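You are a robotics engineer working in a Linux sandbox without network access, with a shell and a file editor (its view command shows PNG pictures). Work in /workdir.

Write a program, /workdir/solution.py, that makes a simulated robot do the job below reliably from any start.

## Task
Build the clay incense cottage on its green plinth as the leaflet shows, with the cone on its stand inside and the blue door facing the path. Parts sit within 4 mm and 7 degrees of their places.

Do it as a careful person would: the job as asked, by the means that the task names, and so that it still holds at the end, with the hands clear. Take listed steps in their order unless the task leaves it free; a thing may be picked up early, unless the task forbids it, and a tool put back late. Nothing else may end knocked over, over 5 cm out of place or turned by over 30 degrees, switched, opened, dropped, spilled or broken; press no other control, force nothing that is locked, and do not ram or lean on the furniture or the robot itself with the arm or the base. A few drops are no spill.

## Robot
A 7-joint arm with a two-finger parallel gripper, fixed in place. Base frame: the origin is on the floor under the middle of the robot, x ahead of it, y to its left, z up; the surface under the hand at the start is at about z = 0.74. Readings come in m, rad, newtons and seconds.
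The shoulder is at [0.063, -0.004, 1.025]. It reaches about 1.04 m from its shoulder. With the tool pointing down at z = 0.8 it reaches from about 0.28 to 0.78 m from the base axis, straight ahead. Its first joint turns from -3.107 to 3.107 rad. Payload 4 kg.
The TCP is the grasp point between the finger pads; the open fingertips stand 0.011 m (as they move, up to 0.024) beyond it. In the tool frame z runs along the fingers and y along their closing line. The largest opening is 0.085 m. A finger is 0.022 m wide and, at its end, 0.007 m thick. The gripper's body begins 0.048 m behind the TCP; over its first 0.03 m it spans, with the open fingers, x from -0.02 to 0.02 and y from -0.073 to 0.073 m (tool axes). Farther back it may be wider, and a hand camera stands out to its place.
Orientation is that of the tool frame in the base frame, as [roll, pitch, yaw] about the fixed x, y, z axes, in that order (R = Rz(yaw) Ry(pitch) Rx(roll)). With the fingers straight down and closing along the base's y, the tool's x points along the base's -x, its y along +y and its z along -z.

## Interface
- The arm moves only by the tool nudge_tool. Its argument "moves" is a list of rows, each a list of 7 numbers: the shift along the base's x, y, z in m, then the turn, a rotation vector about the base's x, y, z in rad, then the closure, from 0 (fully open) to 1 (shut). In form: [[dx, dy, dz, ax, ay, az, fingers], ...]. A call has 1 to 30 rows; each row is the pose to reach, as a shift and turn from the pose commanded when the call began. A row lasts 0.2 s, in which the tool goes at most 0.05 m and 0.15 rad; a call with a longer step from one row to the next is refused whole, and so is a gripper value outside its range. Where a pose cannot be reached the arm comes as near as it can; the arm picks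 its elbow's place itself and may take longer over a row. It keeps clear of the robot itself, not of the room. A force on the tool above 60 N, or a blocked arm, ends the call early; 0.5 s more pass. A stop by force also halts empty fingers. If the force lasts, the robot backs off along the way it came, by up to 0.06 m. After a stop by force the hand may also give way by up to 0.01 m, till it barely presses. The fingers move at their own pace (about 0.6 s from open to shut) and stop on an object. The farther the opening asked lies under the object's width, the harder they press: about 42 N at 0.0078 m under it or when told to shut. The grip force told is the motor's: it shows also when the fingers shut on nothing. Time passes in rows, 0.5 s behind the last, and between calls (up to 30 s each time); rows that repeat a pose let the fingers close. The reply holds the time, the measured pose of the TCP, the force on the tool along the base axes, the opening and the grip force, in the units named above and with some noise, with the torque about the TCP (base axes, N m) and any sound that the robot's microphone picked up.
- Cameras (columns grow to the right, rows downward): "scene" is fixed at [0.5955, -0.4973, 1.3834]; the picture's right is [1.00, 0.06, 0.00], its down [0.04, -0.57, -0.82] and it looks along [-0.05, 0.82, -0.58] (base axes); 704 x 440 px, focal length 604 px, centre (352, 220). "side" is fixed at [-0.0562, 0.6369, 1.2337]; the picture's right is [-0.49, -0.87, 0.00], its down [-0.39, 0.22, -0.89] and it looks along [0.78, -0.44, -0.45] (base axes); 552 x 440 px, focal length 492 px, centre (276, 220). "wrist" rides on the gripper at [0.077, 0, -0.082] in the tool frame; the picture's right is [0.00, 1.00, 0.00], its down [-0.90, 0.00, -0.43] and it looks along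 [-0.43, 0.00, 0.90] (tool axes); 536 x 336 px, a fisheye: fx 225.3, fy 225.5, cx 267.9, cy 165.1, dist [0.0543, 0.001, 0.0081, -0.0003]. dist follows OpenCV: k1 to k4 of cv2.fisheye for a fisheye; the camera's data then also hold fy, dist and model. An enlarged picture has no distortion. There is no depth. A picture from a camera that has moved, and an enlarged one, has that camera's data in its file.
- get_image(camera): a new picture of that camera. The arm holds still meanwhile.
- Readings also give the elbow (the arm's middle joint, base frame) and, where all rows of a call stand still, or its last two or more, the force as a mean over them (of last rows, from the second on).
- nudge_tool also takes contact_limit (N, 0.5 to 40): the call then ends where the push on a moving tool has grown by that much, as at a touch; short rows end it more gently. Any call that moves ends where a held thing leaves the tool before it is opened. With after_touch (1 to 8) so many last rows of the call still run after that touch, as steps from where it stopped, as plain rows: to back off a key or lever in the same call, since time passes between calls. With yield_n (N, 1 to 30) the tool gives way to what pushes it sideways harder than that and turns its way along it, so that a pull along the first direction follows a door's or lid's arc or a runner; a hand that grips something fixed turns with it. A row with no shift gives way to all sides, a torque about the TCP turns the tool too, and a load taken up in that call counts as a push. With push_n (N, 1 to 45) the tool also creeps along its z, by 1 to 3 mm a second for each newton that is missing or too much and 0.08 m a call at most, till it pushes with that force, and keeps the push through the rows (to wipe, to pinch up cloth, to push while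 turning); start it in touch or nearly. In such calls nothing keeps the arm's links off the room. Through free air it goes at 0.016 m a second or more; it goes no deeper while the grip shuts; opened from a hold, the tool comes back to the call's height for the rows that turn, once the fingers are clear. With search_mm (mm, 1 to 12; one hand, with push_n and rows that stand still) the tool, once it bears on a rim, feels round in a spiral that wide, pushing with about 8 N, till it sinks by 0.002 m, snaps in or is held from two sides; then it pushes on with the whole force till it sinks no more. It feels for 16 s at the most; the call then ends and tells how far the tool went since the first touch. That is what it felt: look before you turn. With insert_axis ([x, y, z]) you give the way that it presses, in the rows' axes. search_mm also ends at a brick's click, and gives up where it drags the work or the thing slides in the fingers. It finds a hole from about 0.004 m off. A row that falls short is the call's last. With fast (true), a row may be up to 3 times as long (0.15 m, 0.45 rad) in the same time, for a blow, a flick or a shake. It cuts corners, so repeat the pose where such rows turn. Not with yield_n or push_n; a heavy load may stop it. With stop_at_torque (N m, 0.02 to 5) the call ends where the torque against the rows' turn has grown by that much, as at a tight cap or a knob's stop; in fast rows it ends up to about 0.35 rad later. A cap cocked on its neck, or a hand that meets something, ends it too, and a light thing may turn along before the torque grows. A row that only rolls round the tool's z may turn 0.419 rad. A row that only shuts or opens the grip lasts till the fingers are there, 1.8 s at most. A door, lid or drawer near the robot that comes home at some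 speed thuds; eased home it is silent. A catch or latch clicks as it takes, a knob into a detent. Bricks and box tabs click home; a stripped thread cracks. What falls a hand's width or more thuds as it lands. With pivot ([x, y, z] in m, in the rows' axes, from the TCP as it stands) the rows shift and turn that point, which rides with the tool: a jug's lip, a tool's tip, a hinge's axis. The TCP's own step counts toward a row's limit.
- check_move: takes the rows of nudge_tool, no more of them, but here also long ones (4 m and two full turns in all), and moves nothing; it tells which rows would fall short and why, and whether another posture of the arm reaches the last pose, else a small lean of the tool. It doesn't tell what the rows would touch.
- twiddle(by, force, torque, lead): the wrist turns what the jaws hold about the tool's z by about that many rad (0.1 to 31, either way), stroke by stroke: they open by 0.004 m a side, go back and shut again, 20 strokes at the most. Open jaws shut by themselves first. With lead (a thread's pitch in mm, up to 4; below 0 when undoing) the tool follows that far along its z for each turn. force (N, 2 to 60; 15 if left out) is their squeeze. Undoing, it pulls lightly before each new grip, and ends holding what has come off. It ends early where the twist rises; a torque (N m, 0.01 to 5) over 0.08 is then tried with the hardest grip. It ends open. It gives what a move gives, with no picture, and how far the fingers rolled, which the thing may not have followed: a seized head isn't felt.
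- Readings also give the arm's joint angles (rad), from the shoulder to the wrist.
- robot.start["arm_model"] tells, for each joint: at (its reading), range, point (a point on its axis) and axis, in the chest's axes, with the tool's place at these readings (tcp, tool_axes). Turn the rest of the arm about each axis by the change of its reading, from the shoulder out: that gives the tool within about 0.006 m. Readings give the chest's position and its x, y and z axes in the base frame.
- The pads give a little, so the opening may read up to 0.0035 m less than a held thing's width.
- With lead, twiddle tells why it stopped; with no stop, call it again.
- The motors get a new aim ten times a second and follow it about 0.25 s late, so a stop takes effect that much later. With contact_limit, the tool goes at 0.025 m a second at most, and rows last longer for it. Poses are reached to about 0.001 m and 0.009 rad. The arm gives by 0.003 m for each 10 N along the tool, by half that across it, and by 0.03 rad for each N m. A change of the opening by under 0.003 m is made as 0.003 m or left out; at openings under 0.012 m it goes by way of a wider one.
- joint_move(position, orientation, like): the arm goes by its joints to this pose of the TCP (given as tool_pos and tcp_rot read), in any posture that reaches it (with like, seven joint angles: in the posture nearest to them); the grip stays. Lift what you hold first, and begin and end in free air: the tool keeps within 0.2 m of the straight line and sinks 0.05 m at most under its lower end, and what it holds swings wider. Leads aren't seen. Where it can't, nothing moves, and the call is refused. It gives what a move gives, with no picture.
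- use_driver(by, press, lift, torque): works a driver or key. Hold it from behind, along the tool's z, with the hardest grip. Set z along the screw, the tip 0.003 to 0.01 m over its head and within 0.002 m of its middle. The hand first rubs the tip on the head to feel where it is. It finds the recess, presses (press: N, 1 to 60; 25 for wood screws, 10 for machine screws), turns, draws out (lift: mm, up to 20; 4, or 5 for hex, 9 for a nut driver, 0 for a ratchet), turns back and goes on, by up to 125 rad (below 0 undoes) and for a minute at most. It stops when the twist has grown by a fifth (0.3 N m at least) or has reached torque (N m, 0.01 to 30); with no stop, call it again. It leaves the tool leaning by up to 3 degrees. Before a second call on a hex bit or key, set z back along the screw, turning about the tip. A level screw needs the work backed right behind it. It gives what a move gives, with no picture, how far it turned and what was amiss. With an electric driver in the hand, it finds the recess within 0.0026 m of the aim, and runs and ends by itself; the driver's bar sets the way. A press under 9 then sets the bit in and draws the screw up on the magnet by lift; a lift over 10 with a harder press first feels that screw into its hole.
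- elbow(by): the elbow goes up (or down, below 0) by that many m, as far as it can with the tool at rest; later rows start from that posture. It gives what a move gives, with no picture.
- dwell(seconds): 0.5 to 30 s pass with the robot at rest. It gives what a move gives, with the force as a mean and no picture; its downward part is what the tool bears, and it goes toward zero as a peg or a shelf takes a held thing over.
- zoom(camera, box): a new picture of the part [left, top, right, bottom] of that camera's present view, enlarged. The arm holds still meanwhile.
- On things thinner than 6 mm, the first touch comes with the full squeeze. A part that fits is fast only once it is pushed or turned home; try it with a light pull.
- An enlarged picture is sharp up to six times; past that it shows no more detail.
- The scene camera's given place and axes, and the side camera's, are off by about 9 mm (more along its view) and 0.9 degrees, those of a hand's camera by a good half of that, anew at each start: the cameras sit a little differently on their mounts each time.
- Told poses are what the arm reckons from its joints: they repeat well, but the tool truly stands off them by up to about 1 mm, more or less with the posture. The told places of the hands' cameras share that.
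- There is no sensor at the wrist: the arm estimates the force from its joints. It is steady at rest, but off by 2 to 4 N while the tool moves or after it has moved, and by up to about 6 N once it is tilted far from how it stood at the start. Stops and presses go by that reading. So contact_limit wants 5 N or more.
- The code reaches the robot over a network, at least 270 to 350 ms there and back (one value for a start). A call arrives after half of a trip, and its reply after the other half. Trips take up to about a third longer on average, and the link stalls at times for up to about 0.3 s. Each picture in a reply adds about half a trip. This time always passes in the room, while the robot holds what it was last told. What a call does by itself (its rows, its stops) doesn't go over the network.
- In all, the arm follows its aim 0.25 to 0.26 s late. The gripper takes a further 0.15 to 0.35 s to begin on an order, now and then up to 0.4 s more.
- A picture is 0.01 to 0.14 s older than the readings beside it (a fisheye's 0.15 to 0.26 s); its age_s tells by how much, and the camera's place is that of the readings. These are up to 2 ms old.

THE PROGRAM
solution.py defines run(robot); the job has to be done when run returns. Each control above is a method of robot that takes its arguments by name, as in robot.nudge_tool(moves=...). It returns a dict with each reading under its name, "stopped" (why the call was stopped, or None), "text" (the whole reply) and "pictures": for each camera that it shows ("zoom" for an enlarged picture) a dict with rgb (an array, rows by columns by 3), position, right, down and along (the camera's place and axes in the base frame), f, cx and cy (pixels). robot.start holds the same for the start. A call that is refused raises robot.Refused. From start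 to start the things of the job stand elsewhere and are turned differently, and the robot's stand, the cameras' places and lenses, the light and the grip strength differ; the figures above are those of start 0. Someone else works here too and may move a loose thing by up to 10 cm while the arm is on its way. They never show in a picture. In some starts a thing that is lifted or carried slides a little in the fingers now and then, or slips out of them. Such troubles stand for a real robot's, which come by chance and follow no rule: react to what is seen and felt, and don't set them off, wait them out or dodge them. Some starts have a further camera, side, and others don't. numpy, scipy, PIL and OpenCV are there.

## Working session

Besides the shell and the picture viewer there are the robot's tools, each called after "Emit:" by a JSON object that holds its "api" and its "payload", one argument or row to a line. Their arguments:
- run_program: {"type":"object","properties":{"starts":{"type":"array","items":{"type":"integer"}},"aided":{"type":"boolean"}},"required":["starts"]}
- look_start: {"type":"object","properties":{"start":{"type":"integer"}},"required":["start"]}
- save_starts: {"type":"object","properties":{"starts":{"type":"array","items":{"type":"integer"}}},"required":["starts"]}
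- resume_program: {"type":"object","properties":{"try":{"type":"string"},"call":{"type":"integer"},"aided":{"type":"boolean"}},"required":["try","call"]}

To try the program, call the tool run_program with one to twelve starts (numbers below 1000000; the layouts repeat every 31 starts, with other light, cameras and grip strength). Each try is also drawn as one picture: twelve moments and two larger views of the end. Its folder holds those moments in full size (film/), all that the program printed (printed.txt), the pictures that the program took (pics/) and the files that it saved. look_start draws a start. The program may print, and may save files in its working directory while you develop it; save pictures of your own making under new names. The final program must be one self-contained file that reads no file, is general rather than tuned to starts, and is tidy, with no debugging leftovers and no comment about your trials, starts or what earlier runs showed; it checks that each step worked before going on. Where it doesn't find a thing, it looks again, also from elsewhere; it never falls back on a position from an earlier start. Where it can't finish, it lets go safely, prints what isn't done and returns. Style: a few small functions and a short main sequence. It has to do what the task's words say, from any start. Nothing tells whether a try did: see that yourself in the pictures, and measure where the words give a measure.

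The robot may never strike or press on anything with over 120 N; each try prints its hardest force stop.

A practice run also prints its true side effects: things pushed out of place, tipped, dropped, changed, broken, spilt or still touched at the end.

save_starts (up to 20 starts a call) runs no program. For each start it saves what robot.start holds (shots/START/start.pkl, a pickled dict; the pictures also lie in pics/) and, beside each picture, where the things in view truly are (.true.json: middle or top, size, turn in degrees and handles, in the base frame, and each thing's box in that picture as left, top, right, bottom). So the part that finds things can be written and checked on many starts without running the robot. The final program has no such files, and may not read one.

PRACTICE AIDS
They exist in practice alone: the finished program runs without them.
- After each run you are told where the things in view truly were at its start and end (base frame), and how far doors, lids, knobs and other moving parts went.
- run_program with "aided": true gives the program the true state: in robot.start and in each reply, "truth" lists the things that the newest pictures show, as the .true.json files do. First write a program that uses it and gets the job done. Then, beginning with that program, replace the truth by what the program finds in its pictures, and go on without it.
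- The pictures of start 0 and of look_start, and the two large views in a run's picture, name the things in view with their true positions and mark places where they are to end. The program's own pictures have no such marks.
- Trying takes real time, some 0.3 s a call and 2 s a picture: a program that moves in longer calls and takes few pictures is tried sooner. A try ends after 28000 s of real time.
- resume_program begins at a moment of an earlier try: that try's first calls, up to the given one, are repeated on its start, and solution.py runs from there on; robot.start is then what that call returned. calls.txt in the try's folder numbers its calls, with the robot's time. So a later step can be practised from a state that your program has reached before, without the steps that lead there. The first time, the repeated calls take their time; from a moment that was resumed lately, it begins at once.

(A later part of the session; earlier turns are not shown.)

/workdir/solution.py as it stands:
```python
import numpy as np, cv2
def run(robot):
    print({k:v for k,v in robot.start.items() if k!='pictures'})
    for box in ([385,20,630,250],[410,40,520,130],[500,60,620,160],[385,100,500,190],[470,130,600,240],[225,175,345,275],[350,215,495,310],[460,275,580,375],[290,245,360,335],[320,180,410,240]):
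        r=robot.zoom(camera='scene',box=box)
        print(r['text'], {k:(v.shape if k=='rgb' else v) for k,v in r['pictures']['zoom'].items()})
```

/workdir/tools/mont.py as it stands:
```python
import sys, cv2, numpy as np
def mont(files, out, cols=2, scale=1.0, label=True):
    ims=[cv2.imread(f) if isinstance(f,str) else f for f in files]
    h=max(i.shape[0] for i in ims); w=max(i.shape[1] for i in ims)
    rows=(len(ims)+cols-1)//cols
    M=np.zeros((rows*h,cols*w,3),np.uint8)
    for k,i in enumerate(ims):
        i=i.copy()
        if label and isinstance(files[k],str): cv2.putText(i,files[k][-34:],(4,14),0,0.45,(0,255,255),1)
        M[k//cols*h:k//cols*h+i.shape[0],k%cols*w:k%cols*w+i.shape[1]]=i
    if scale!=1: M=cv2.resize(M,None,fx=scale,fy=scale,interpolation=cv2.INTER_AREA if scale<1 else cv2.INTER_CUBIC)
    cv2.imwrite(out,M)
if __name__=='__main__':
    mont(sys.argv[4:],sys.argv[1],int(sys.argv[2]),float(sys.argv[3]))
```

View /workdir/tmp/a.png

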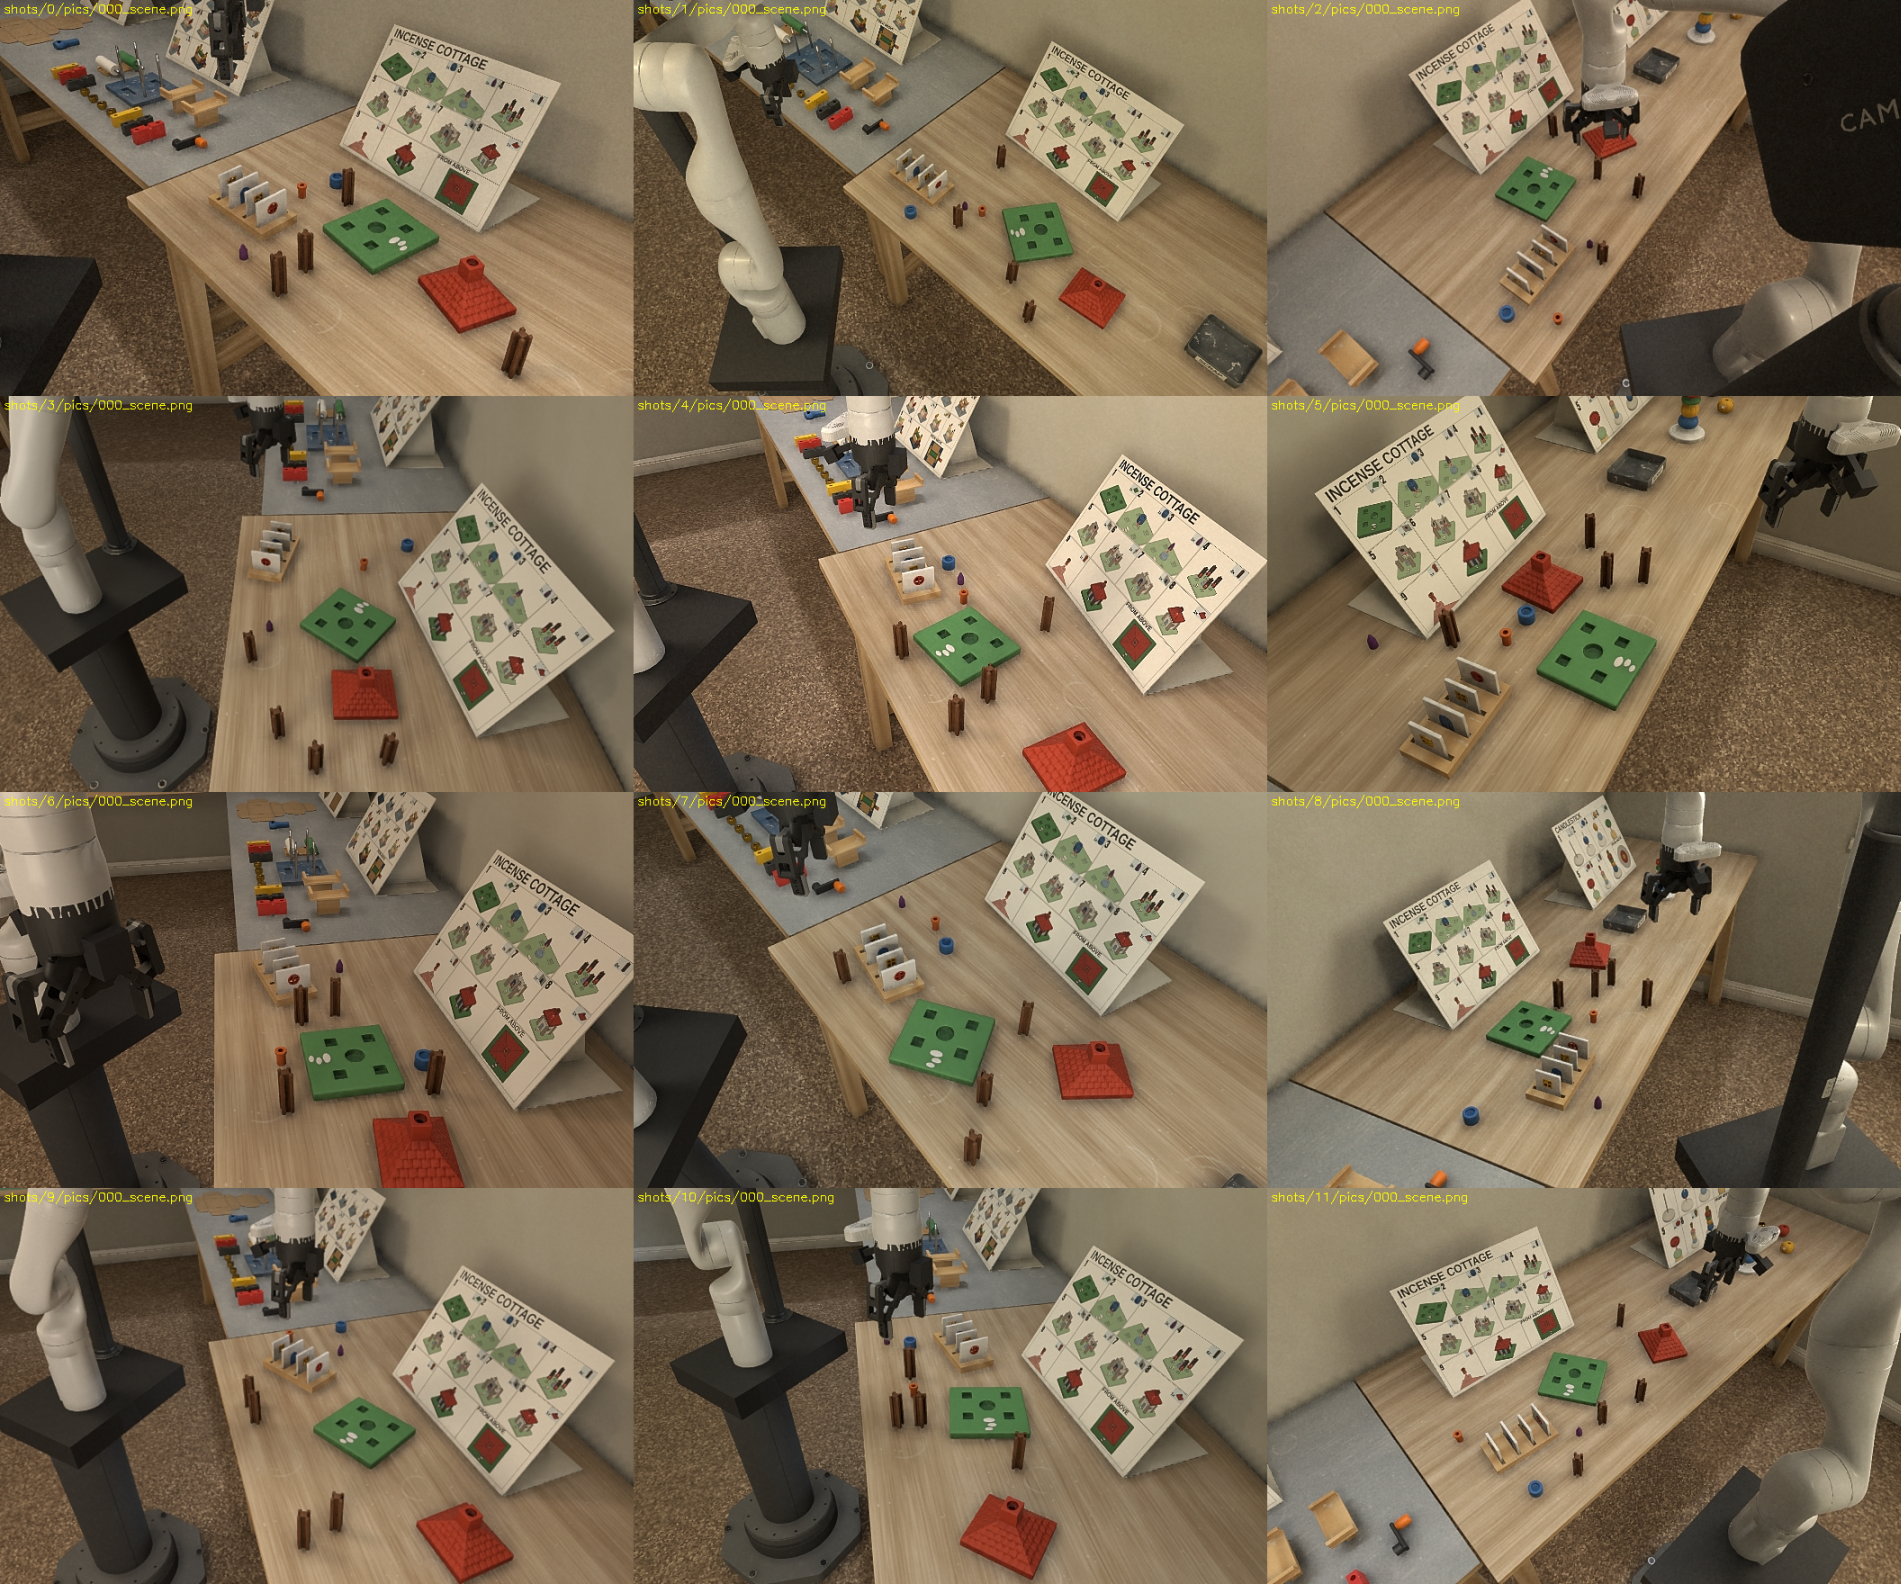

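View /workdir/tmp/b.png

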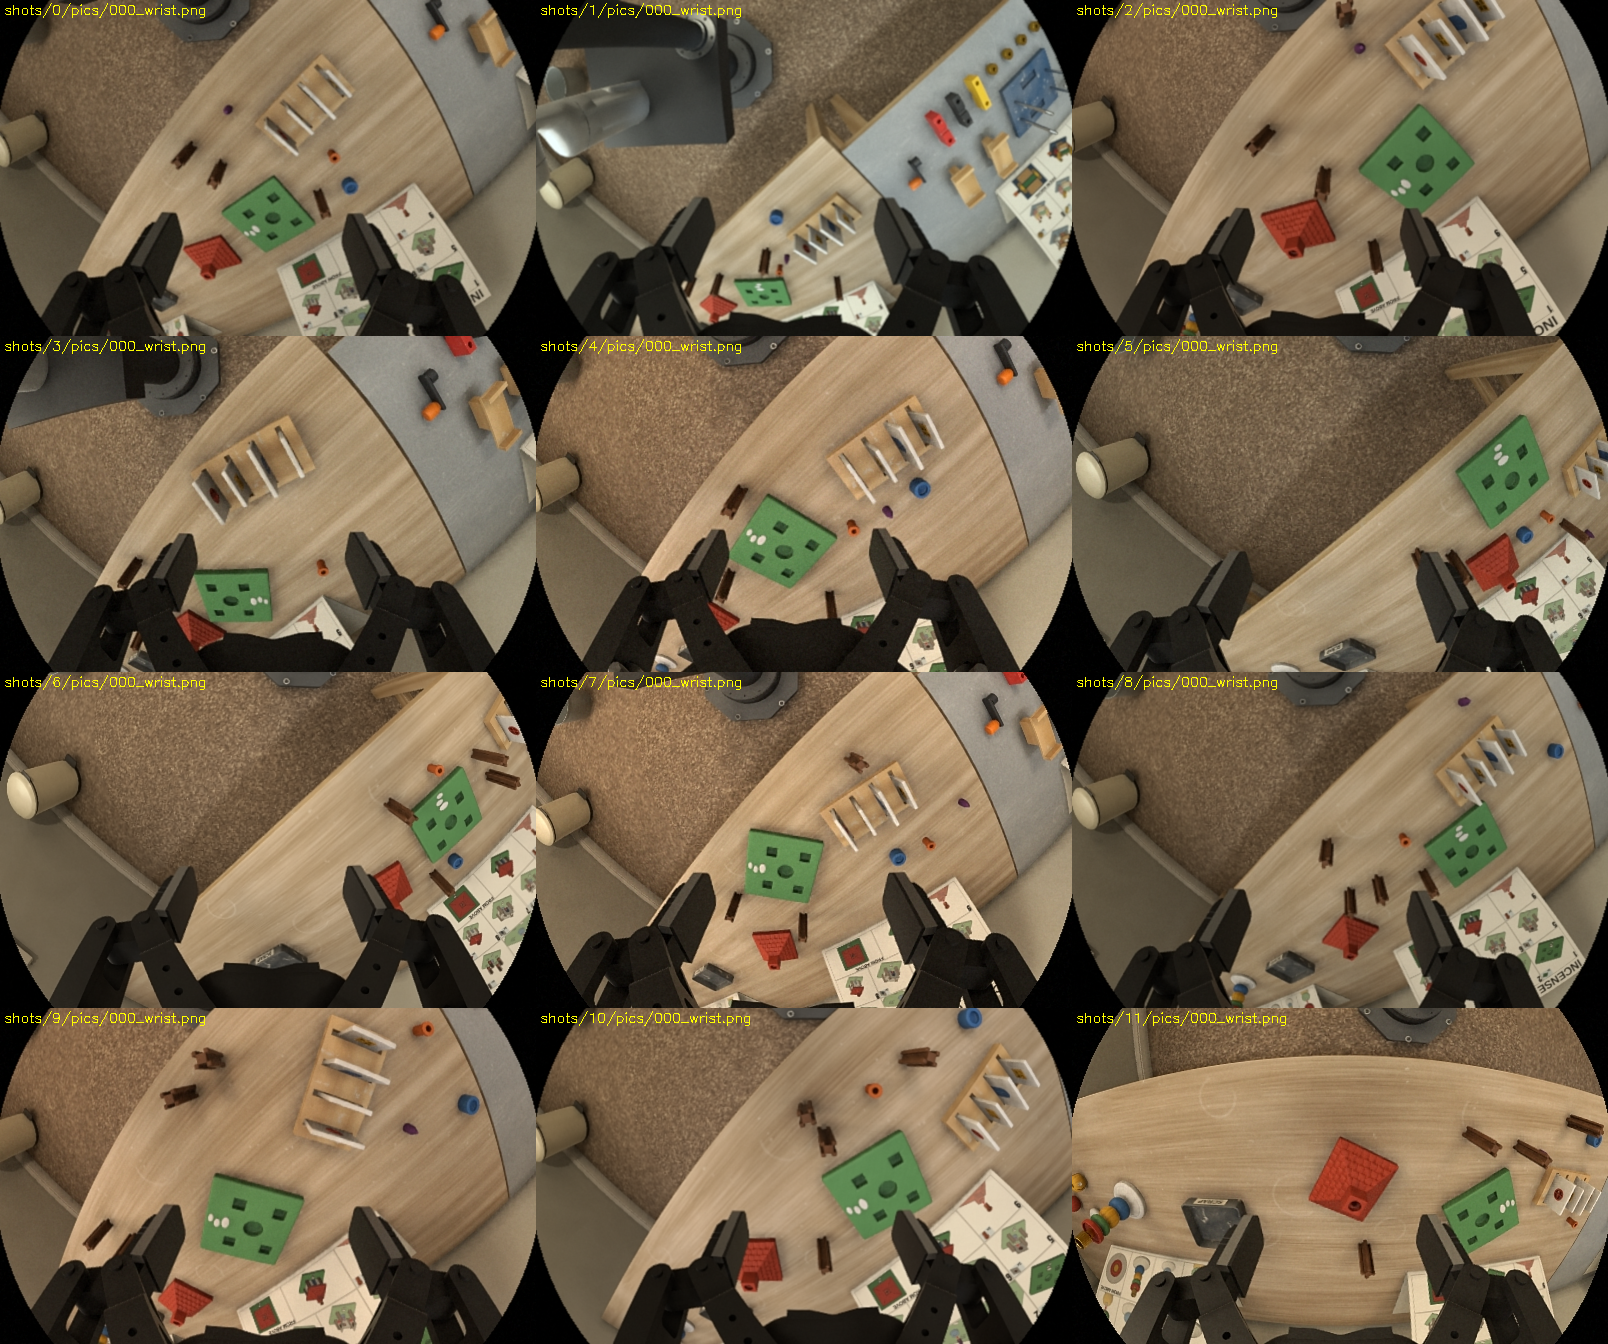

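```bash
cd /workdir; python3 - <<'E'
import pickle, json, numpy as np
np.set_printoptions(precision=3,suppress=True,linewidth=200)
for s in list(range(20))+[31,32]:
    d=pickle.load(open(f'shots/{s}/start.pkl','rb'))
    T={}
    for c in d['pictures']:
        t=json.load(open(f'shots/{s}/pics/000_{c}.true.json'))['things']
        for x in t: T[(x['name'],tuple(x['centre']))]=x
    L=list(T.values())
    pl=[x for x in L if 'plinth' in x['name']][0]
    bl=[x for x in L if 'drying' in x['name']]
    walls=[x for x in L if 'wall' in x['name']]
    print(s,'plinth',pl['centre'],pl['yaw'],'block',[(b['centre'],b['yaw']) for b in bl],[(w['name'][:3],w['yaw']) for w in walls], 'rmax',max(np.hypot(*x['centre'][:2]) for x in L).round(3),'rmin',min(np.hypot(*x['centre'][:2]) for x in L).round(3),set(x['name'] for x in L if not any(k in x['name'] for k in ['wall','post','incense','cottage','drying'])))
    P=[x for x in L if any(k in x['name'] for k in ['post','incense','chimney'])]
    dm=min((np.linalg.norm(np.subtract(a['centre'],b['centre'])[:2]),a['name'],b['name']) for a in P for b in P if a is not b)
    w=d['pictures']['wrist']
    print('     mind',dm,{k:v for k,v in w.items() if k in('f','fy','cx','cy','dist')}, w['position']-np.array(d['tool_pos']), w['along'], set(tuple(x['size']) for x in L if 'wall' in x['name']))
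E
```

```text
0 plinth [0.669, 0.311, 0.75] 38.0 block [([0.418, 0.373, 0.749], -42.0)] [('squ', 48.0), ('doo', 48.0), ('squ', 48.0), ('rou', 48.0)] rmax 0.843 rmin 0.487 set()
     mind (np.float64(0.0689492567037528), 'grooved post', 'incense stand') {'f': 225.3, 'cx': 267.9, 'cy': 165.1, 'fy': 225.5, 'dist': array([ 0.054,  0.001,  0.008, -0.   ])} [-0.076  0.     0.081] [ 0.428  0.001 -0.904] {(0.072, 0.006, 0.066), (0.056, 0.006, 0.066)}
1 plinth [0.671, 0.245, 0.75] -82.0 block [([0.369, 0.422, 0.749], -43.0)] [('squ', 47.0), ('doo', 47.0), ('squ', 47.0), ('rou', 47.0)] rmax 0.786 rmin 0.462 {'spacer block'}
     mind (np.float64(0.04919349550499542), 'cottage chimney', 'incense cone') {'f': 225.3, 'cx': 267.9, 'cy': 165.1, 'fy': 225.5, 'dist': array([ 0.054,  0.001,  0.008, -0.   ])} [-0.076 -0.001  0.081] [ 0.429  0.001 -0.903] {(0.072, 0.006, 0.066), (0.056, 0.006, 0.066)}
2 plinth [0.548, 0.36, 0.75] 51.0 block [([0.325, 0.375, 0.749], -45.0)] [('squ', 45.0), ('doo', 45.0), ('squ', 45.0), ('rou', 45.0)] rmax 0.792 rmin 0.391 set()
     mind (np.float64(0.047413078364518774), 'grooved post', 'incense cone') {'f': 225.3, 'cx': 267.9, 'cy': 165.1, 'fy': 225.5, 'dist': array([ 0.054,  0.001,  0.008, -0.   ])} [-0.077  0.001  0.081] [ 0.432 -0.001 -0.902] {(0.072, 0.006, 0.066), (0.056, 0.006, 0.066)}
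3 plinth [0.571, 0.365, 0.75] -177.0 block [([0.285, 0.413, 0.749], -61.0)] [('squ', 29.0), ('doo', 29.0), ('squ', 29.0), ('rou', 29.0)] rmax 0.852 rmin 0.477 {'hand crank', 'spacer block'}
     mind (np.float64(0.08672946442818609), 'grooved post', 'incense cone') {'f': 225.3, 'cx': 267.9, 'cy': 165.1, 'fy': 225.5, 'dist': array([ 0.054,  0.001,  0.008, -0.   ])} [-0.077  0.     0.081] [ 0.428 -0.001 -0.904] {(0.072, 0.006, 0.066), (0.056, 0.006, 0.066)}
4 plinth [0.66, 0.227, 0.75] -35.0 block [([0.474, 0.401, 0.749], -52.0)] [('squ', 38.0), ('doo', 38.0), ('squ', 38.0), ('rou', 38.0)] rmax 0.899 rmin 0.573 set()
     mind (np.float64(0.06946221994724903), 'cottage chimney', 'incense cone') {'f': 225.3, 'cx': 267.9, 'cy': 165.1, 'fy': 225.5, 'dist': array([ 0.054,  0.001,  0.008, -0.   ])} [-0.077 -0.001  0.08 ] [ 0.431 -0.002 -0.902] {(0.072, 0.006, 0.066), (0.056, 0.006, 0.066)}
5 plinth [0.552, 0.161, 0.75] -47.0 block [] [('squ', 47.0), ('doo', 47.0), ('squ', 47.0), ('rou', 47.0)] rmax 0.876 rmin 0.575 set()
     mind (np.float64(0.0643816744112795), 'cottage chimney', 'incense stand') {'f': 225.3, 'cx': 267.9, 'cy': 165.1, 'fy': 225.5, 'dist': array([ 0.054,  0.001,  0.008, -0.   ])} [-0.077  0.001  0.081] [ 0.431 -0.001 -0.902] {(0.072, 0.006, 0.066), (0.056, 0.006, 0.066)}
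6 plinth [0.583, 0.23, 0.75] -45.0 block [] [('squ', 58.0), ('doo', 58.0), ('squ', 58.0), ('rou', 58.0)] rmax 0.774 rmin 0.488 set()
     mind (np.float64(0.06184658438426492), 'grooved post', 'incense stand') {'f': 225.3, 'cx': 267.9, 'cy': 165.1, 'fy': 225.5, 'dist': array([ 0.054,  0.001,  0.008, -0.   ])} [-0.077 -0.001  0.081] [ 0.431  0.001 -0.902] {(0.072, 0.006, 0.066), (0.056, 0.006, 0.066)}
7 plinth [0.573, 0.201, 0.75] -11.0 block [([0.431, 0.373, 0.749], -54.0)] [('squ', 36.0), ('doo', 36.0), ('squ', 36.0), ('rou', 36.0)] rmax 0.859 rmin 0.482 set()
     mind (np.float64(0.07379024325749307), 'cottage chimney', 'incense stand') {'f': 225.3, 'cx': 267.9, 'cy': 165.1, 'fy': 225.5, 'dist': array([ 0.054,  0.001,  0.008, -0.   ])} [-0.077  0.     0.08 ] [ 0.431  0.002 -0.902] {(0.072, 0.006, 0.066), (0.056, 0.006, 0.066)}
8 plinth [0.583, 0.396, 0.75] -47.0 block [([0.397, 0.375, 0.749], -43.0)] [('squ', 47.0), ('doo', 47.0), ('squ', 47.0), ('rou', 47.0)] rmax 0.861 rmin 0.441 set()
     mind (np.float64(0.06983552104767311), 'grooved post', 'grooved post') {'f': 225.3, 'cx': 267.9, 'cy': 165.1, 'fy': 225.5, 'dist': array([ 0.054,  0.001,  0.008, -0.   ])} [-0.077 -0.001  0.081] [ 0.428  0.    -0.904] {(0.072, 0.006, 0.066), (0.056, 0.006, 0.066)}
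9 plinth [0.672, 0.195, 0.75] -16.0 block [([0.438, 0.33, 0.749], -15.0)] [('squ', 75.0), ('doo', 75.0), ('squ', 75.0), ('rou', 75.0)] rmax 0.941 rmin 0.438 set()
     mind (np.float64(0.05800000000000003), 'grooved post', 'grooved post') {'f': 225.3, 'cx': 267.9, 'cy': 165.1, 'fy': 225.5, 'dist': array([ 0.054,  0.001,  0.008, -0.   ])} [-0.077  0.     0.081] [ 0.429  0.001 -0.903] {(0.072, 0.006, 0.066), (0.056, 0.006, 0.066)}
10 plinth [0.652, 0.133, 0.75] 34.0 block [([0.478, 0.308, 0.749], -33.0)] [('squ', 57.0), ('doo', 57.0), ('squ', 57.0), ('rou', 57.0)] rmax 0.895 rmin 0.377 set()
     mind (np.float64(0.046615448083226686), 'grooved post', 'grooved post') {'f': 225.3, 'cx': 267.9, 'cy': 165.1, 'fy': 225.5, 'dist': array([ 0.054,  0.001,  0.008, -0.   ])} [-0.077  0.001  0.081] [ 0.431  0.    -0.902] {(0.072, 0.006, 0.066), (0.056, 0.006, 0.066)}
11 plinth [0.623, -0.01, 0.75] -147.0 block [] [('squ', -6.0), ('doo', -6.0), ('squ', -6.0), ('rou', -6.0)] rmax 0.84 rmin 0.443 {'scrap tray'}
     mind (np.float64(0.0670820393249937), 'grooved post', 'incense cone') {'f': 225.3, 'cx': 267.9, 'cy': 165.1, 'fy': 225.5, 'dist': array([ 0.054,  0.001,  0.008, -0.   ])} [-0.077 -0.001  0.081] [ 0.429  0.    -0.903] {(0.072, 0.006, 0.066), (0.056, 0.006, 0.066)}
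12 plinth [0.473, 0.265, 0.75] -135.0 block [([0.291, 0.386, 0.749], -58.0)] [('squ', 32.0), ('doo', 32.0), ('squ', 32.0), ('rou', 32.0)] rmax 0.675 rmin 0.34 set()
     mind (np.float64(0.05281098370604361), 'cottage chimney', 'incense stand') {'f': 225.3, 'cx': 267.9, 'cy': 165.1, 'fy': 225.5, 'dist': array([ 0.054,  0.001,  0.008, -0.   ])} [-0.077  0.     0.081] [ 0.428  0.001 -0.904] {(0.072, 0.006, 0.066), (0.056, 0.006, 0.066)}
13 plinth [0.662, 0.091, 0.75] -116.0 block [] [('squ', 22.0), ('doo', 22.0), ('squ', 22.0), ('rou', 22.0)] rmax 0.843 rmin 0.371 set()
     mind (np.float64(0.054671747731346525), 'grooved post', 'incense stand') {'f': 225.3, 'cx': 267.9, 'cy': 165.1, 'fy': 225.5, 'dist': array([ 0.054,  0.001,  0.008, -0.   ])} [-0.077  0.001  0.081] [ 0.431 -0.    -0.902] {(0.072, 0.006, 0.066), (0.056, 0.006, 0.066)}
14 plinth [0.642, 0.21, 0.75] 106.0 block [([0.359, 0.295, 0.749], -27.0)] [('squ', 63.0), ('doo', 63.0), ('squ', 63.0), ('rou', 63.0)] rmax 0.88 rmin 0.443 {'hand crank'}
     mind (np.float64(0.05663920903402523), 'cottage chimney', 'incense stand') {'f': 225.3, 'cx': 267.9, 'cy': 165.1, 'fy': 225.5, 'dist': array([ 0.054,  0.001,  0.008, -0.   ])} [-0.077 -0.     0.08 ] [ 0.43   0.001 -0.903] {(0.072, 0.006, 0.066), (0.056, 0.006, 0.066)}
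15 plinth [0.643, 0.24, 0.75] 161.0 block [([0.43, 0.386, 0.749], -42.0)] [('squ', 48.0), ('doo', 48.0), ('squ', 48.0), ('rou', 48.0)] rmax 0.848 rmin 0.461 set()
     mind (np.float64(0.06896375859826671), 'cottage chimney', 'grooved post') {'f': 225.3, 'cx': 267.9, 'cy': 165.1, 'fy': 225.5, 'dist': array([ 0.054,  0.001,  0.008, -0.   ])} [-0.078  0.001  0.081] [ 0.432  0.001 -0.902] {(0.072, 0.006, 0.066), (0.056, 0.006, 0.066)}
16 plinth [0.614, 0.323, 0.75] -60.0 block [([0.328, 0.385, 0.749], -57.0)] [('squ', 33.0), ('doo', 33.0), ('squ', 33.0), ('rou', 33.0)] rmax 0.811 rmin 0.492 {'hand crank', 'spacer block'}
     mind (np.float64(0.054708317466359756), 'grooved post', 'grooved post') {'f': 225.3, 'cx': 267.9, 'cy': 165.1, 'fy': 225.5, 'dist': array([ 0.054,  0.001,  0.008, -0.   ])} [-0.077 -0.001  0.08 ] [ 0.43   0.001 -0.903] {(0.072, 0.006, 0.066), (0.056, 0.006, 0.066)}
17 plinth [0.565, 0.159, 0.75] -33.0 block [] [('squ', 45.0), ('doo', 45.0), ('squ', 45.0), ('rou', 45.0)] rmax 0.805 rmin 0.439 set()
     mind (np.float64(0.07366138744281162), 'grooved post', 'grooved post') {'f': 225.3, 'cx': 267.9, 'cy': 165.1, 'fy': 225.5, 'dist': array([ 0.054,  0.001,  0.008, -0.   ])} [-0.076  0.001  0.081] [ 0.43   0.    -0.903] {(0.072, 0.006, 0.066), (0.056, 0.006, 0.066)}
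18 plinth [0.609, 0.374, 0.75] 126.0 block [] [('squ', 51.0), ('doo', 51.0), ('squ', 51.0), ('rou', 51.0)] rmax 0.799 rmin 0.489 set()
     mind (np.float64(0.05508175741568162), 'grooved post', 'incense cone') {'f': 225.3, 'cx': 267.9, 'cy': 165.1, 'fy': 225.5, 'dist': array([ 0.054,  0.001,  0.008, -0.   ])} [-0.078 -0.     0.081] [ 0.431  0.    -0.902] {(0.072, 0.006, 0.066), (0.056, 0.006, 0.066)}
19 plinth [0.586, 0.2, 0.75] -16.0 block [([0.393, 0.366, 0.749], -27.0)] [('squ', 63.0), ('doo', 63.0), ('squ', 63.0), ('rou', 63.0)] rmax 0.788 rmin 0.415 {'hand crank', 'spacer block'}
     mind (np.float64(0.1334053971921676), 'grooved post', 'incense stand') {'f': 225.3, 'cx': 267.9, 'cy': 165.1, 'fy': 225.5, 'dist': array([ 0.054,  0.001,  0.008, -0.   ])} [-0.076 -0.     0.081] [ 0.429  0.    -0.903] {(0.072, 0.006, 0.066), (0.056, 0.006, 0.066)}
31 plinth [0.669, 0.311, 0.75] 38.0 block [] [('squ', 48.0), ('doo', 48.0), ('squ', 48.0), ('rou', 48.0)] rmax 0.843 rmin 0.487 set()
     mind (np.float64(0.0689492567037528), 'grooved post', 'incense stand') {'f': 225.3, 'cx': 267.9, 'cy': 165.1, 'fy': 225.5, 'dist': array([ 0.054,  0.001,  0.008, -0.   ])} [-0.077  0.001  0.081] [ 0.431 -0.001 -0.902] {(0.072, 0.006, 0.066), (0.056, 0.006, 0.066)}
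32 plinth [0.671, 0.245, 0.75] -82.0 block [] [('squ', 47.0), ('doo', 47.0), ('squ', 47.0), ('rou', 47.0)] rmax 0.786 rmin 0.462 set()
     mind (np.float64(0.04919349550499542), 'cottage chimney', 'incense cone') {'f': 225.3, 'cx': 267.9, 'cy': 165.1, 'fy': 225.5, 'dist': array([ 0.054,  0.001,  0.008, -0.   ])} [-0.077  0.001  0.081] [ 0.431  0.    -0.902] {(0.072, 0.006, 0.066), (0.056, 0.006, 0.066)}
```

```bash
cd /workdir; cat > tools/base.py <<'E'
import time, pickle
import numpy as np, cv2
from scipy.spatial.transform import Rotation as Rot
np.set_printoptions(precision=4,suppress=True,linewidth=200)
def frame(yaw, lean=0.0):
    # camera side (tool x) points along yaw; lean tips the fingers toward it
    return Rot.from_euler('z',yaw).as_matrix() @ Rot.from_euler('y',-lean).as_matrix() @ np.diag([1.,-1,-1])
class Arm:
    def __init__(s,robot):
        s.r=robot; s.grip=0.; s.take(robot.start); s.p,s.R=s.mp.copy(),s.mR.copy()
    def take(s,r):
        s.last=r
        s.mp=np.array(r['tool_pos']); s.mR=Rot.from_euler('xyz',r['tcp_rot']).as_matrix()
    def go(s,p=None,R=None,grip=None,step=0.04,hold=0,**kw):
        p=s.p if p is None else np.array(p,float); R=s.R if R is None else R
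        if grip is not None: s.grip=grip
        d=p-s.p; w=Rot.from_matrix(R@s.R.T).as_rotvec()
        n=int(max(1,np.ceil(np.linalg.norm(d)/step),np.ceil(np.linalg.norm(w)/0.14)))
        rows=[list(d*k/n)+list(w*k/n)+[s.grip] for k in range(1,n+1)]
        rows+=[rows[-1]]*hold
        t=time.time()
        r=s.r.nudge_tool(moves=[[float(x) for x in q] for q in rows],**kw); s.take(r)
        s.p,s.R=p,R
        print('go',n,'err',s.mp-p,Rot.from_matrix(s.mR@R.T).as_rotvec(),r['stopped'],'F',r['wrist_force'],'open',r['opening'],'q',r['joint angles'],'t',r['clock'],list(r.get('pictures',{})),round(time.time()-t,2))
        return r
    def jm(s,p,R,like=None):
        kw={} if like is None else dict(like=list(like))
        r=s.r.joint_move(position=[float(x) for x in p],orientation=Rot.from_matrix(R).as_euler('xyz').tolist(),**kw); s.take(r)
        s.p,s.R=np.array(p,float),R
        print('jm',r['text']); return r
E
cat tools/base.py > solution.py; cat >> solution.py <<'E'
def run(robot):
    a=Arm(robot)
    r=a.go(a.p+[0,0,-0.01]); print(r['text'])
    a.go([0.5,0.25,1.03],frame(np.pi-1.4))
    a.go([0.56,0.27,0.98],frame(0.5))
    shots=[]
    def z(cam,box):
        t=time.time()
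        r=robot.zoom(camera=cam,box=box); p=r['pictures']['zoom']; print(r['text'],{k:(v.shape if k=='rgb' else v) for k,v in p.items()},time.time()-t, list(r))
    r=robot.get_image(camera='wrist'); print(r['text'],list(r),r['pictures']['wrist']['position'])
    robot.get_image(camera='scene');robot.get_image(camera='side')
    z('wrist',[168,100,368,226]); z('wrist',[0,0,536,336]); z('wrist',[100,20,200,80]); z('wrist',[218,50,318,150])
    z('scene',[240,0,480,200]); z('side',[150,0,400,220])
    for p,R in (([0.78,0.0,0.8],frame(0)),([0.85,0,0.8],frame(0)),([0.94,0,0.8],frame(0,0.5))):
        d=np.array(p)-a.p; w=Rot.from_matrix(R@a.R.T).as_rotvec()
        r=robot.check_move(moves=[list(map(float,list(d)+list(w)+[0]))]); print(r)
E
```

```text
(no output)
```

Emit:
{"api": "run_program", "payload": {
  "starts": [0]
}}

```text
start 0: the program ran to its end; ended at 12 s after 15 calls; force stops 0; side effects: none; picture: runs/004_start0/film.png
truly, at the start (base frame, m): cottage plinth middle [0.669, 0.311, 0.75], turned 38.0 degrees; grooved post middle [0.843, 0.018, 0.78], turned -61.0 degrees; grooved post middle [0.538, 0.213, 0.78], turned 139.0 degrees; grooved post middle [0.606, 0.416, 0.78], turned -159.0 degrees; grooved post middle [0.499, 0.155, 0.78], turned -56.0 degrees; square window wall middle [0.371, 0.415, 0.778], turned 48.0 degrees; door wall middle [0.402, 0.387, 0.778], turned 48.0 degrees; square window wall middle [0.433, 0.358, 0.778], turned 48.0 degrees; round window wall middle [0.464, 0.33, 0.778], turned 48.0 degrees; incense stand middle [0.583, 0.481, 0.752], turned -56.0 degrees; incense cone middle [0.426, 0.236, 0.755], turned -88.0 degrees; cottage roof middle [0.802, 0.161, 0.779], turned -64.0 degrees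; cottage chimney middle [0.512, 0.434, 0.755], turned -65.0 degrees; slotted drying block middle [0.418, 0.373, 0.749], turned -42.0 degrees
truly, at the end (base frame, m): cottage plinth middle [0.669, 0.311, 0.75], turned 38.0 degrees; grooved post middle [0.843, 0.018, 0.78], turned -61.0 degrees; grooved post middle [0.538, 0.213, 0.78], turned 139.0 degrees; grooved post middle [0.606, 0.416, 0.78], turned -159.0 degrees; grooved post middle [0.499, 0.155, 0.78], turned -56.0 degrees; square window wall middle [0.371, 0.415, 0.778], turned 48.0 degrees; door wall middle [0.402, 0.387, 0.778], turned 48.0 degrees; square window wall middle [0.433, 0.358, 0.778], turned 48.0 degrees; round window wall middle [0.464, 0.33, 0.778], turned 48.0 degrees; incense stand middle [0.583, 0.481, 0.752], turned -56.0 degrees; incense cone middle [0.426, 0.236, 0.755], turned -88.0 degrees; cottage roof middle [0.802, 0.161, 0.779], turned -64.0 degrees; cottage chimney middle [0.512, 0.434, 0.755], turned -65.0 degrees; slotted drying block middle [0.418, 0.373, 0.749], turned -42.0 degrees; cottage leaflet middle [0.792, 0.554, 0.873], turned -50.0 degrees
), 'f': 125.0, 'cx': 267.8, 'cy': 267.8, 'age_s': 0.218, 'rgb': (536, 536, 3)} 1.1114840507507324 ['stopped', 'text', '0.55 times; it has an f, cx and cy of its own', 'pictures']
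3.39 times; it has an f, cx and cy of its own {'position': array([0.6276, 0.3074, 1.0607]), 'right': array([ 0.4845, -0.8748, -0.0029]), 'down': array([-0.7886, -0.4382,  0.4314]), 'along': array([-0.3787, -0.2067, -0.9021]), 'f': 763.2, 'cx': 781.7, 'cy': 759.4, 'age_s': 0.225, 'rgb': (536, 536, 3)} 1.0138921737670898 ['stopped', 'text', '3.39 times; it has an f, cx and cy of its own', 'pictures']
4.83 times; it has an f, cx and cy of its own {'position': array([0.6276, 0.3074, 1.0607]), 'right': array([ 0.4845, -0.8748, -0.0029]), 'down': array([-0.7886, -0.4382,  0.4314]), 'along': array([-0.3787, -0.2066, -0.9021]), 'f': 1089.1, 'cx': 267.2, 'cy': 608.8, 'age_s': 0.199, 'rgb': (536, 536, 3)} 1.1589560508728027 ['stopped', 'text', '4.83 times; it has an f, cx and cy of its own', 'pictures']
2.20 times; it has an f, cx and cy of its own {'position': array([ 0.5955, -0.4973,  1.3834]), 'right': array([0.9981, 0.0609, 0.    ]), 'down': array([ 0.035 , -0.5742, -0.818 ]), 'along': array([-0.0498,  0.8165, -0.5752]), 'f': 1329.8, 'cx': 334.4, 'cy': 484.0, 'age_s': 0.135, 'rgb': (440, 704, 3)} 0.9924654960632324 ['stopped', 'text', '2.20 times; it has an f, cx and cy of its own', 'pictures']
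2.00 times; it has an f, cx and cy of its own {'position': array([-0.0562,  0.6369,  1.2337]), 'right': array([-0.4933, -0.8699,  0.    ]), 'down': array([-0.3926,  0.2227, -0.8923]), 'along': array([ 0.7762, -0.4402, -0.4514]), 'f': 983.8, 'cx': 278.0, 'cy': 440.0, 'age_s': 0.117, 'rgb': (440, 552, 3)} 1.2134153842926025 ['stopped', 'text', '2.00 times; it has an f, cx and cy of its own', 'pictures']
{'stopped': None, 'text': 'every row is in reach', 'every row is in reach': '', 'pictures': {}}
{'stopped': None, 'text': 'would fall short: row 1 (row 1: joint 4 at its end (1 is at the shoulder); short by 0.098 m and 0.105 rad; no clear posture reaches the last pose from here; it does with the tool turned by [0.0, -0.524, 0.0] rad about the base axes)', 'would fall short': 'row 1 (row 1: joint 4 at its end (1 is at the shoulder); short by 0.098 m and 0.105 rad; no clear posture reaches the last pose from here; it does with the tool turned by [0.0, -0.524, 0.0] rad about the base axes)', 'pictures': {}}
{'stopped': None, 'text': 'every row is in reach', 'every row is in reach': '', 'pictures': {}}
```

```bash
cd /workdir; D=$(ls -d runs/* | tail -1); cat $D/printed.txt; ls $D/pics; cat $D/calls.txt | cut -c1-200
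```

```text
go 1 err [-0.0002  0.0001  0.0001] [0. 0. 0.] None F [1.6, 0.0, 2.0] open 0.0851 q [0.681, 0.389, -0.026, 1.312, 0.01, 1.44, 2.435] t 1.4 [] 1.28
clock: 1.4
tool_pos: [0.4199, 0.3035, 1.0633]
tcp_rot: [-3.14, 0.0, -3.142]
wrist_force: [1.6, 0.0, 2.0]
wrist_torque: [0.09, 0.49, 0.02]
opening: 0.0851
grip_force: 0.2
joint angles: [0.681, 0.389, -0.026, 1.312, 0.01, 1.44, 2.435]
elbow: [0.1881, 0.096, 1.4138]
joints allow a turn about the tool's z of: [6.283, -0.698]
chest position: [-0.0001, 0.0001, 1.0249]
chest axes: [[1.0, 0.0, 0.0], [0.0, 1.0, 0.0], [0.0, 0.0, 1.0]]
go 10 err [ 0.0004 -0.0001  0.0002] [ 0.0024  0.004  -0.0036] None F [-0.3, 0.6, -0.6] open 0.0851 q [0.677, 0.492, 0.283, 1.271, -0.138, 1.4, 1.335] t 4.2 [] 2.46
go 9 err [-0.0006  0.0006 -0.0004] [0.0004 0.0025 0.002 ] None F [-1.0, -1.4, 1.2] open 0.0851 q [0.757, 0.7, 0.541, 1.127, -0.344, 1.401, 0.237] t 6.8 [] 2.12
taken ['stopped', 'text', 'taken', 'pictures'] [0.6277 0.3075 1.0606]
2.47 times; it has an f, cx and cy of its own {'position': array([0.6276, 0.3074, 1.0608]), 'right': array([ 0.4845, -0.8748, -0.0029]), 'down': array([-0.7887, -0.4382,  0.4313]), 'along': array([-0.3786, -0.2066, -0.9022]), 'f': 556.0, 'cx': 267.6, 'cy': 273.8, 'age_s': 0.221, 'rgb': (536, 536, 3)} 1.197622537612915 ['stopped', 'text', '2.47 times; it has an f, cx and cy of its own', 'pictures']
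0.55 times; it has an f, cx and cy of its own {'position': array([0.6276, 0.3074, 1.0607]), 'right': array([ 0.4845, -0.8748, -0.0029]), 'down': array([-0.7886, -0.4382,  0.4314]), 'along': array([-0.3787, -0.2067, -0.9021]), 'f': 125.0, 'cx': 267.8, 'cy': 267.8, 'age_s': 0.218, 'rgb': (536, 536, 3)} 1.1114840507507324 ['stopped', 'text', '0.55 times; it has an f, cx and cy of its own', 'pictures']
3.39 times; it has an f, cx and cy of its own {'position': array([0.6276, 0.3074, 1.0607]), 'right': array([ 0.4845, -0.8748, -0.0029]), 'down': array([-0.7886, -0.4382,  0.4314]), 'along': array([-0.3787, -0.2067, -0.9021]), 'f': 763.2, 'cx': 781.7, 'cy': 759.4, 'age_s': 0.225, 'rgb': (536, 536, 3)} 1.0138921737670898 ['stopped', 'text', '3.39 times; it has an f, cx and cy of its own', 'pictures']
4.83 times; it has an f, cx and cy of its own {'position': array([0.6276, 0.3074, 1.0607]), 'right': array([ 0.4845, -0.8748, -0.0029]), 'down': array([-0.7886, -0.4382,  0.4314]), 'along': array([-0.3787, -0.2066, -0.9021]), 'f': 1089.1, 'cx': 267.2, 'cy': 608.8, 'age_s': 0.199, 'rgb': (536, 536, 3)} 1.1589560508728027 ['stopped', 'text', '4.83 times; it has an f, cx and cy of its own', 'pictures']
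2.20 times; it has an f, cx and cy of its own {'position': array([ 0.5955, -0.4973,  1.3834]), 'right': array([0.9981, 0.0609, 0.    ]), 'down': array([ 0.035 , -0.5742, -0.818 ]), 'along': array([-0.0498,  0.8165, -0.5752]), 'f': 1329.8, 'cx': 334.4, 'cy': 484.0, 'age_s': 0.135, 'rgb': (440, 704, 3)} 0.9924654960632324 ['stopped', 'text', '2.20 times; it has an f, cx and cy of its own', 'pictures']
2.00 times; it has an f, cx and cy of its own {'position': array([-0.0562,  0.6369,  1.2337]), 'right': array([-0.4933, -0.8699,  0.    ]), 'down': array([-0.3926,  0.2227, -0.8923]), 'along': array([ 0.7762, -0.4402, -0.4514]), 'f': 983.8, 'cx': 278.0, 'cy': 440.0, 'age_s': 0.117, 'rgb': (440, 552, 3)} 1.2134153842926025 ['stopped', 'text', '2.00 times; it has an f, cx and cy of its own', 'pictures']
{'stopped': None, 'text': 'every row is in reach', 'every row is in reach': '', 'pictures': {}}
{'stopped': None, 'text': 'would fall short: row 1 (row 1: joint 4 at its end (1 is at the shoulder); short by 0.098 m and 0.105 rad; no clear posture reaches the last pose from here; it does with the tool turned by [0.0, -0.524, 0.0] rad about the base axes)', 'would fall short': 'row 1 (row 1: joint 4 at its end (1 is at the shoulder); short by 0.098 m and 0.105 rad; no clear posture reaches the last pose from here; it does with the tool turned by [0.0, -0.524, 0.0] rad about the base axes)', 'pictures': {}}
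{'stopped': None, 'text': 'every row is in reach', 'every row is in reach': '', 'pictures': {}}
000_scene.json
000_scene.png
000_side.json
000_side.png
000_wrist.json
000_wrist.png
005_wrist.json
005_wrist.png
006_scene.json
006_scene.png
007_side.json
007_side.png
008_zoom.json
008_zoom.png
009_zoom.json
009_zoom.png
010_zoom.json
010_zoom.png
011_zoom.json
011_zoom.png
012_zoom.json
012_zoom.png
013_zoom.json
013_zoom.png
1 1.4 s nudge_tool
2 4.2 s nudge_tool
3 6.8 s nudge_tool
4 7.1 s get_image
5 7.5 s get_image
6 8.0 s get_image
7 8.4 s zoom
8 8.8 s zoom
9 9.3 s zoom
10 9.7 s zoom
11 10.2 s zoom
12 10.6 s zoom
13 11.0 s check_move
14 11.3 s check_move
15 11.6 s check_move
```

```bash
cd /workdir; P=runs/004_start0/pics; python3 tools/mont.py tmp/a.png 3 1 $P/005_wrist.png $P/008_zoom.png $P/009_zoom.png $P/011_zoom.png $P/013_zoom.png $P/012_zoom.png
```

```text
(no output)
```

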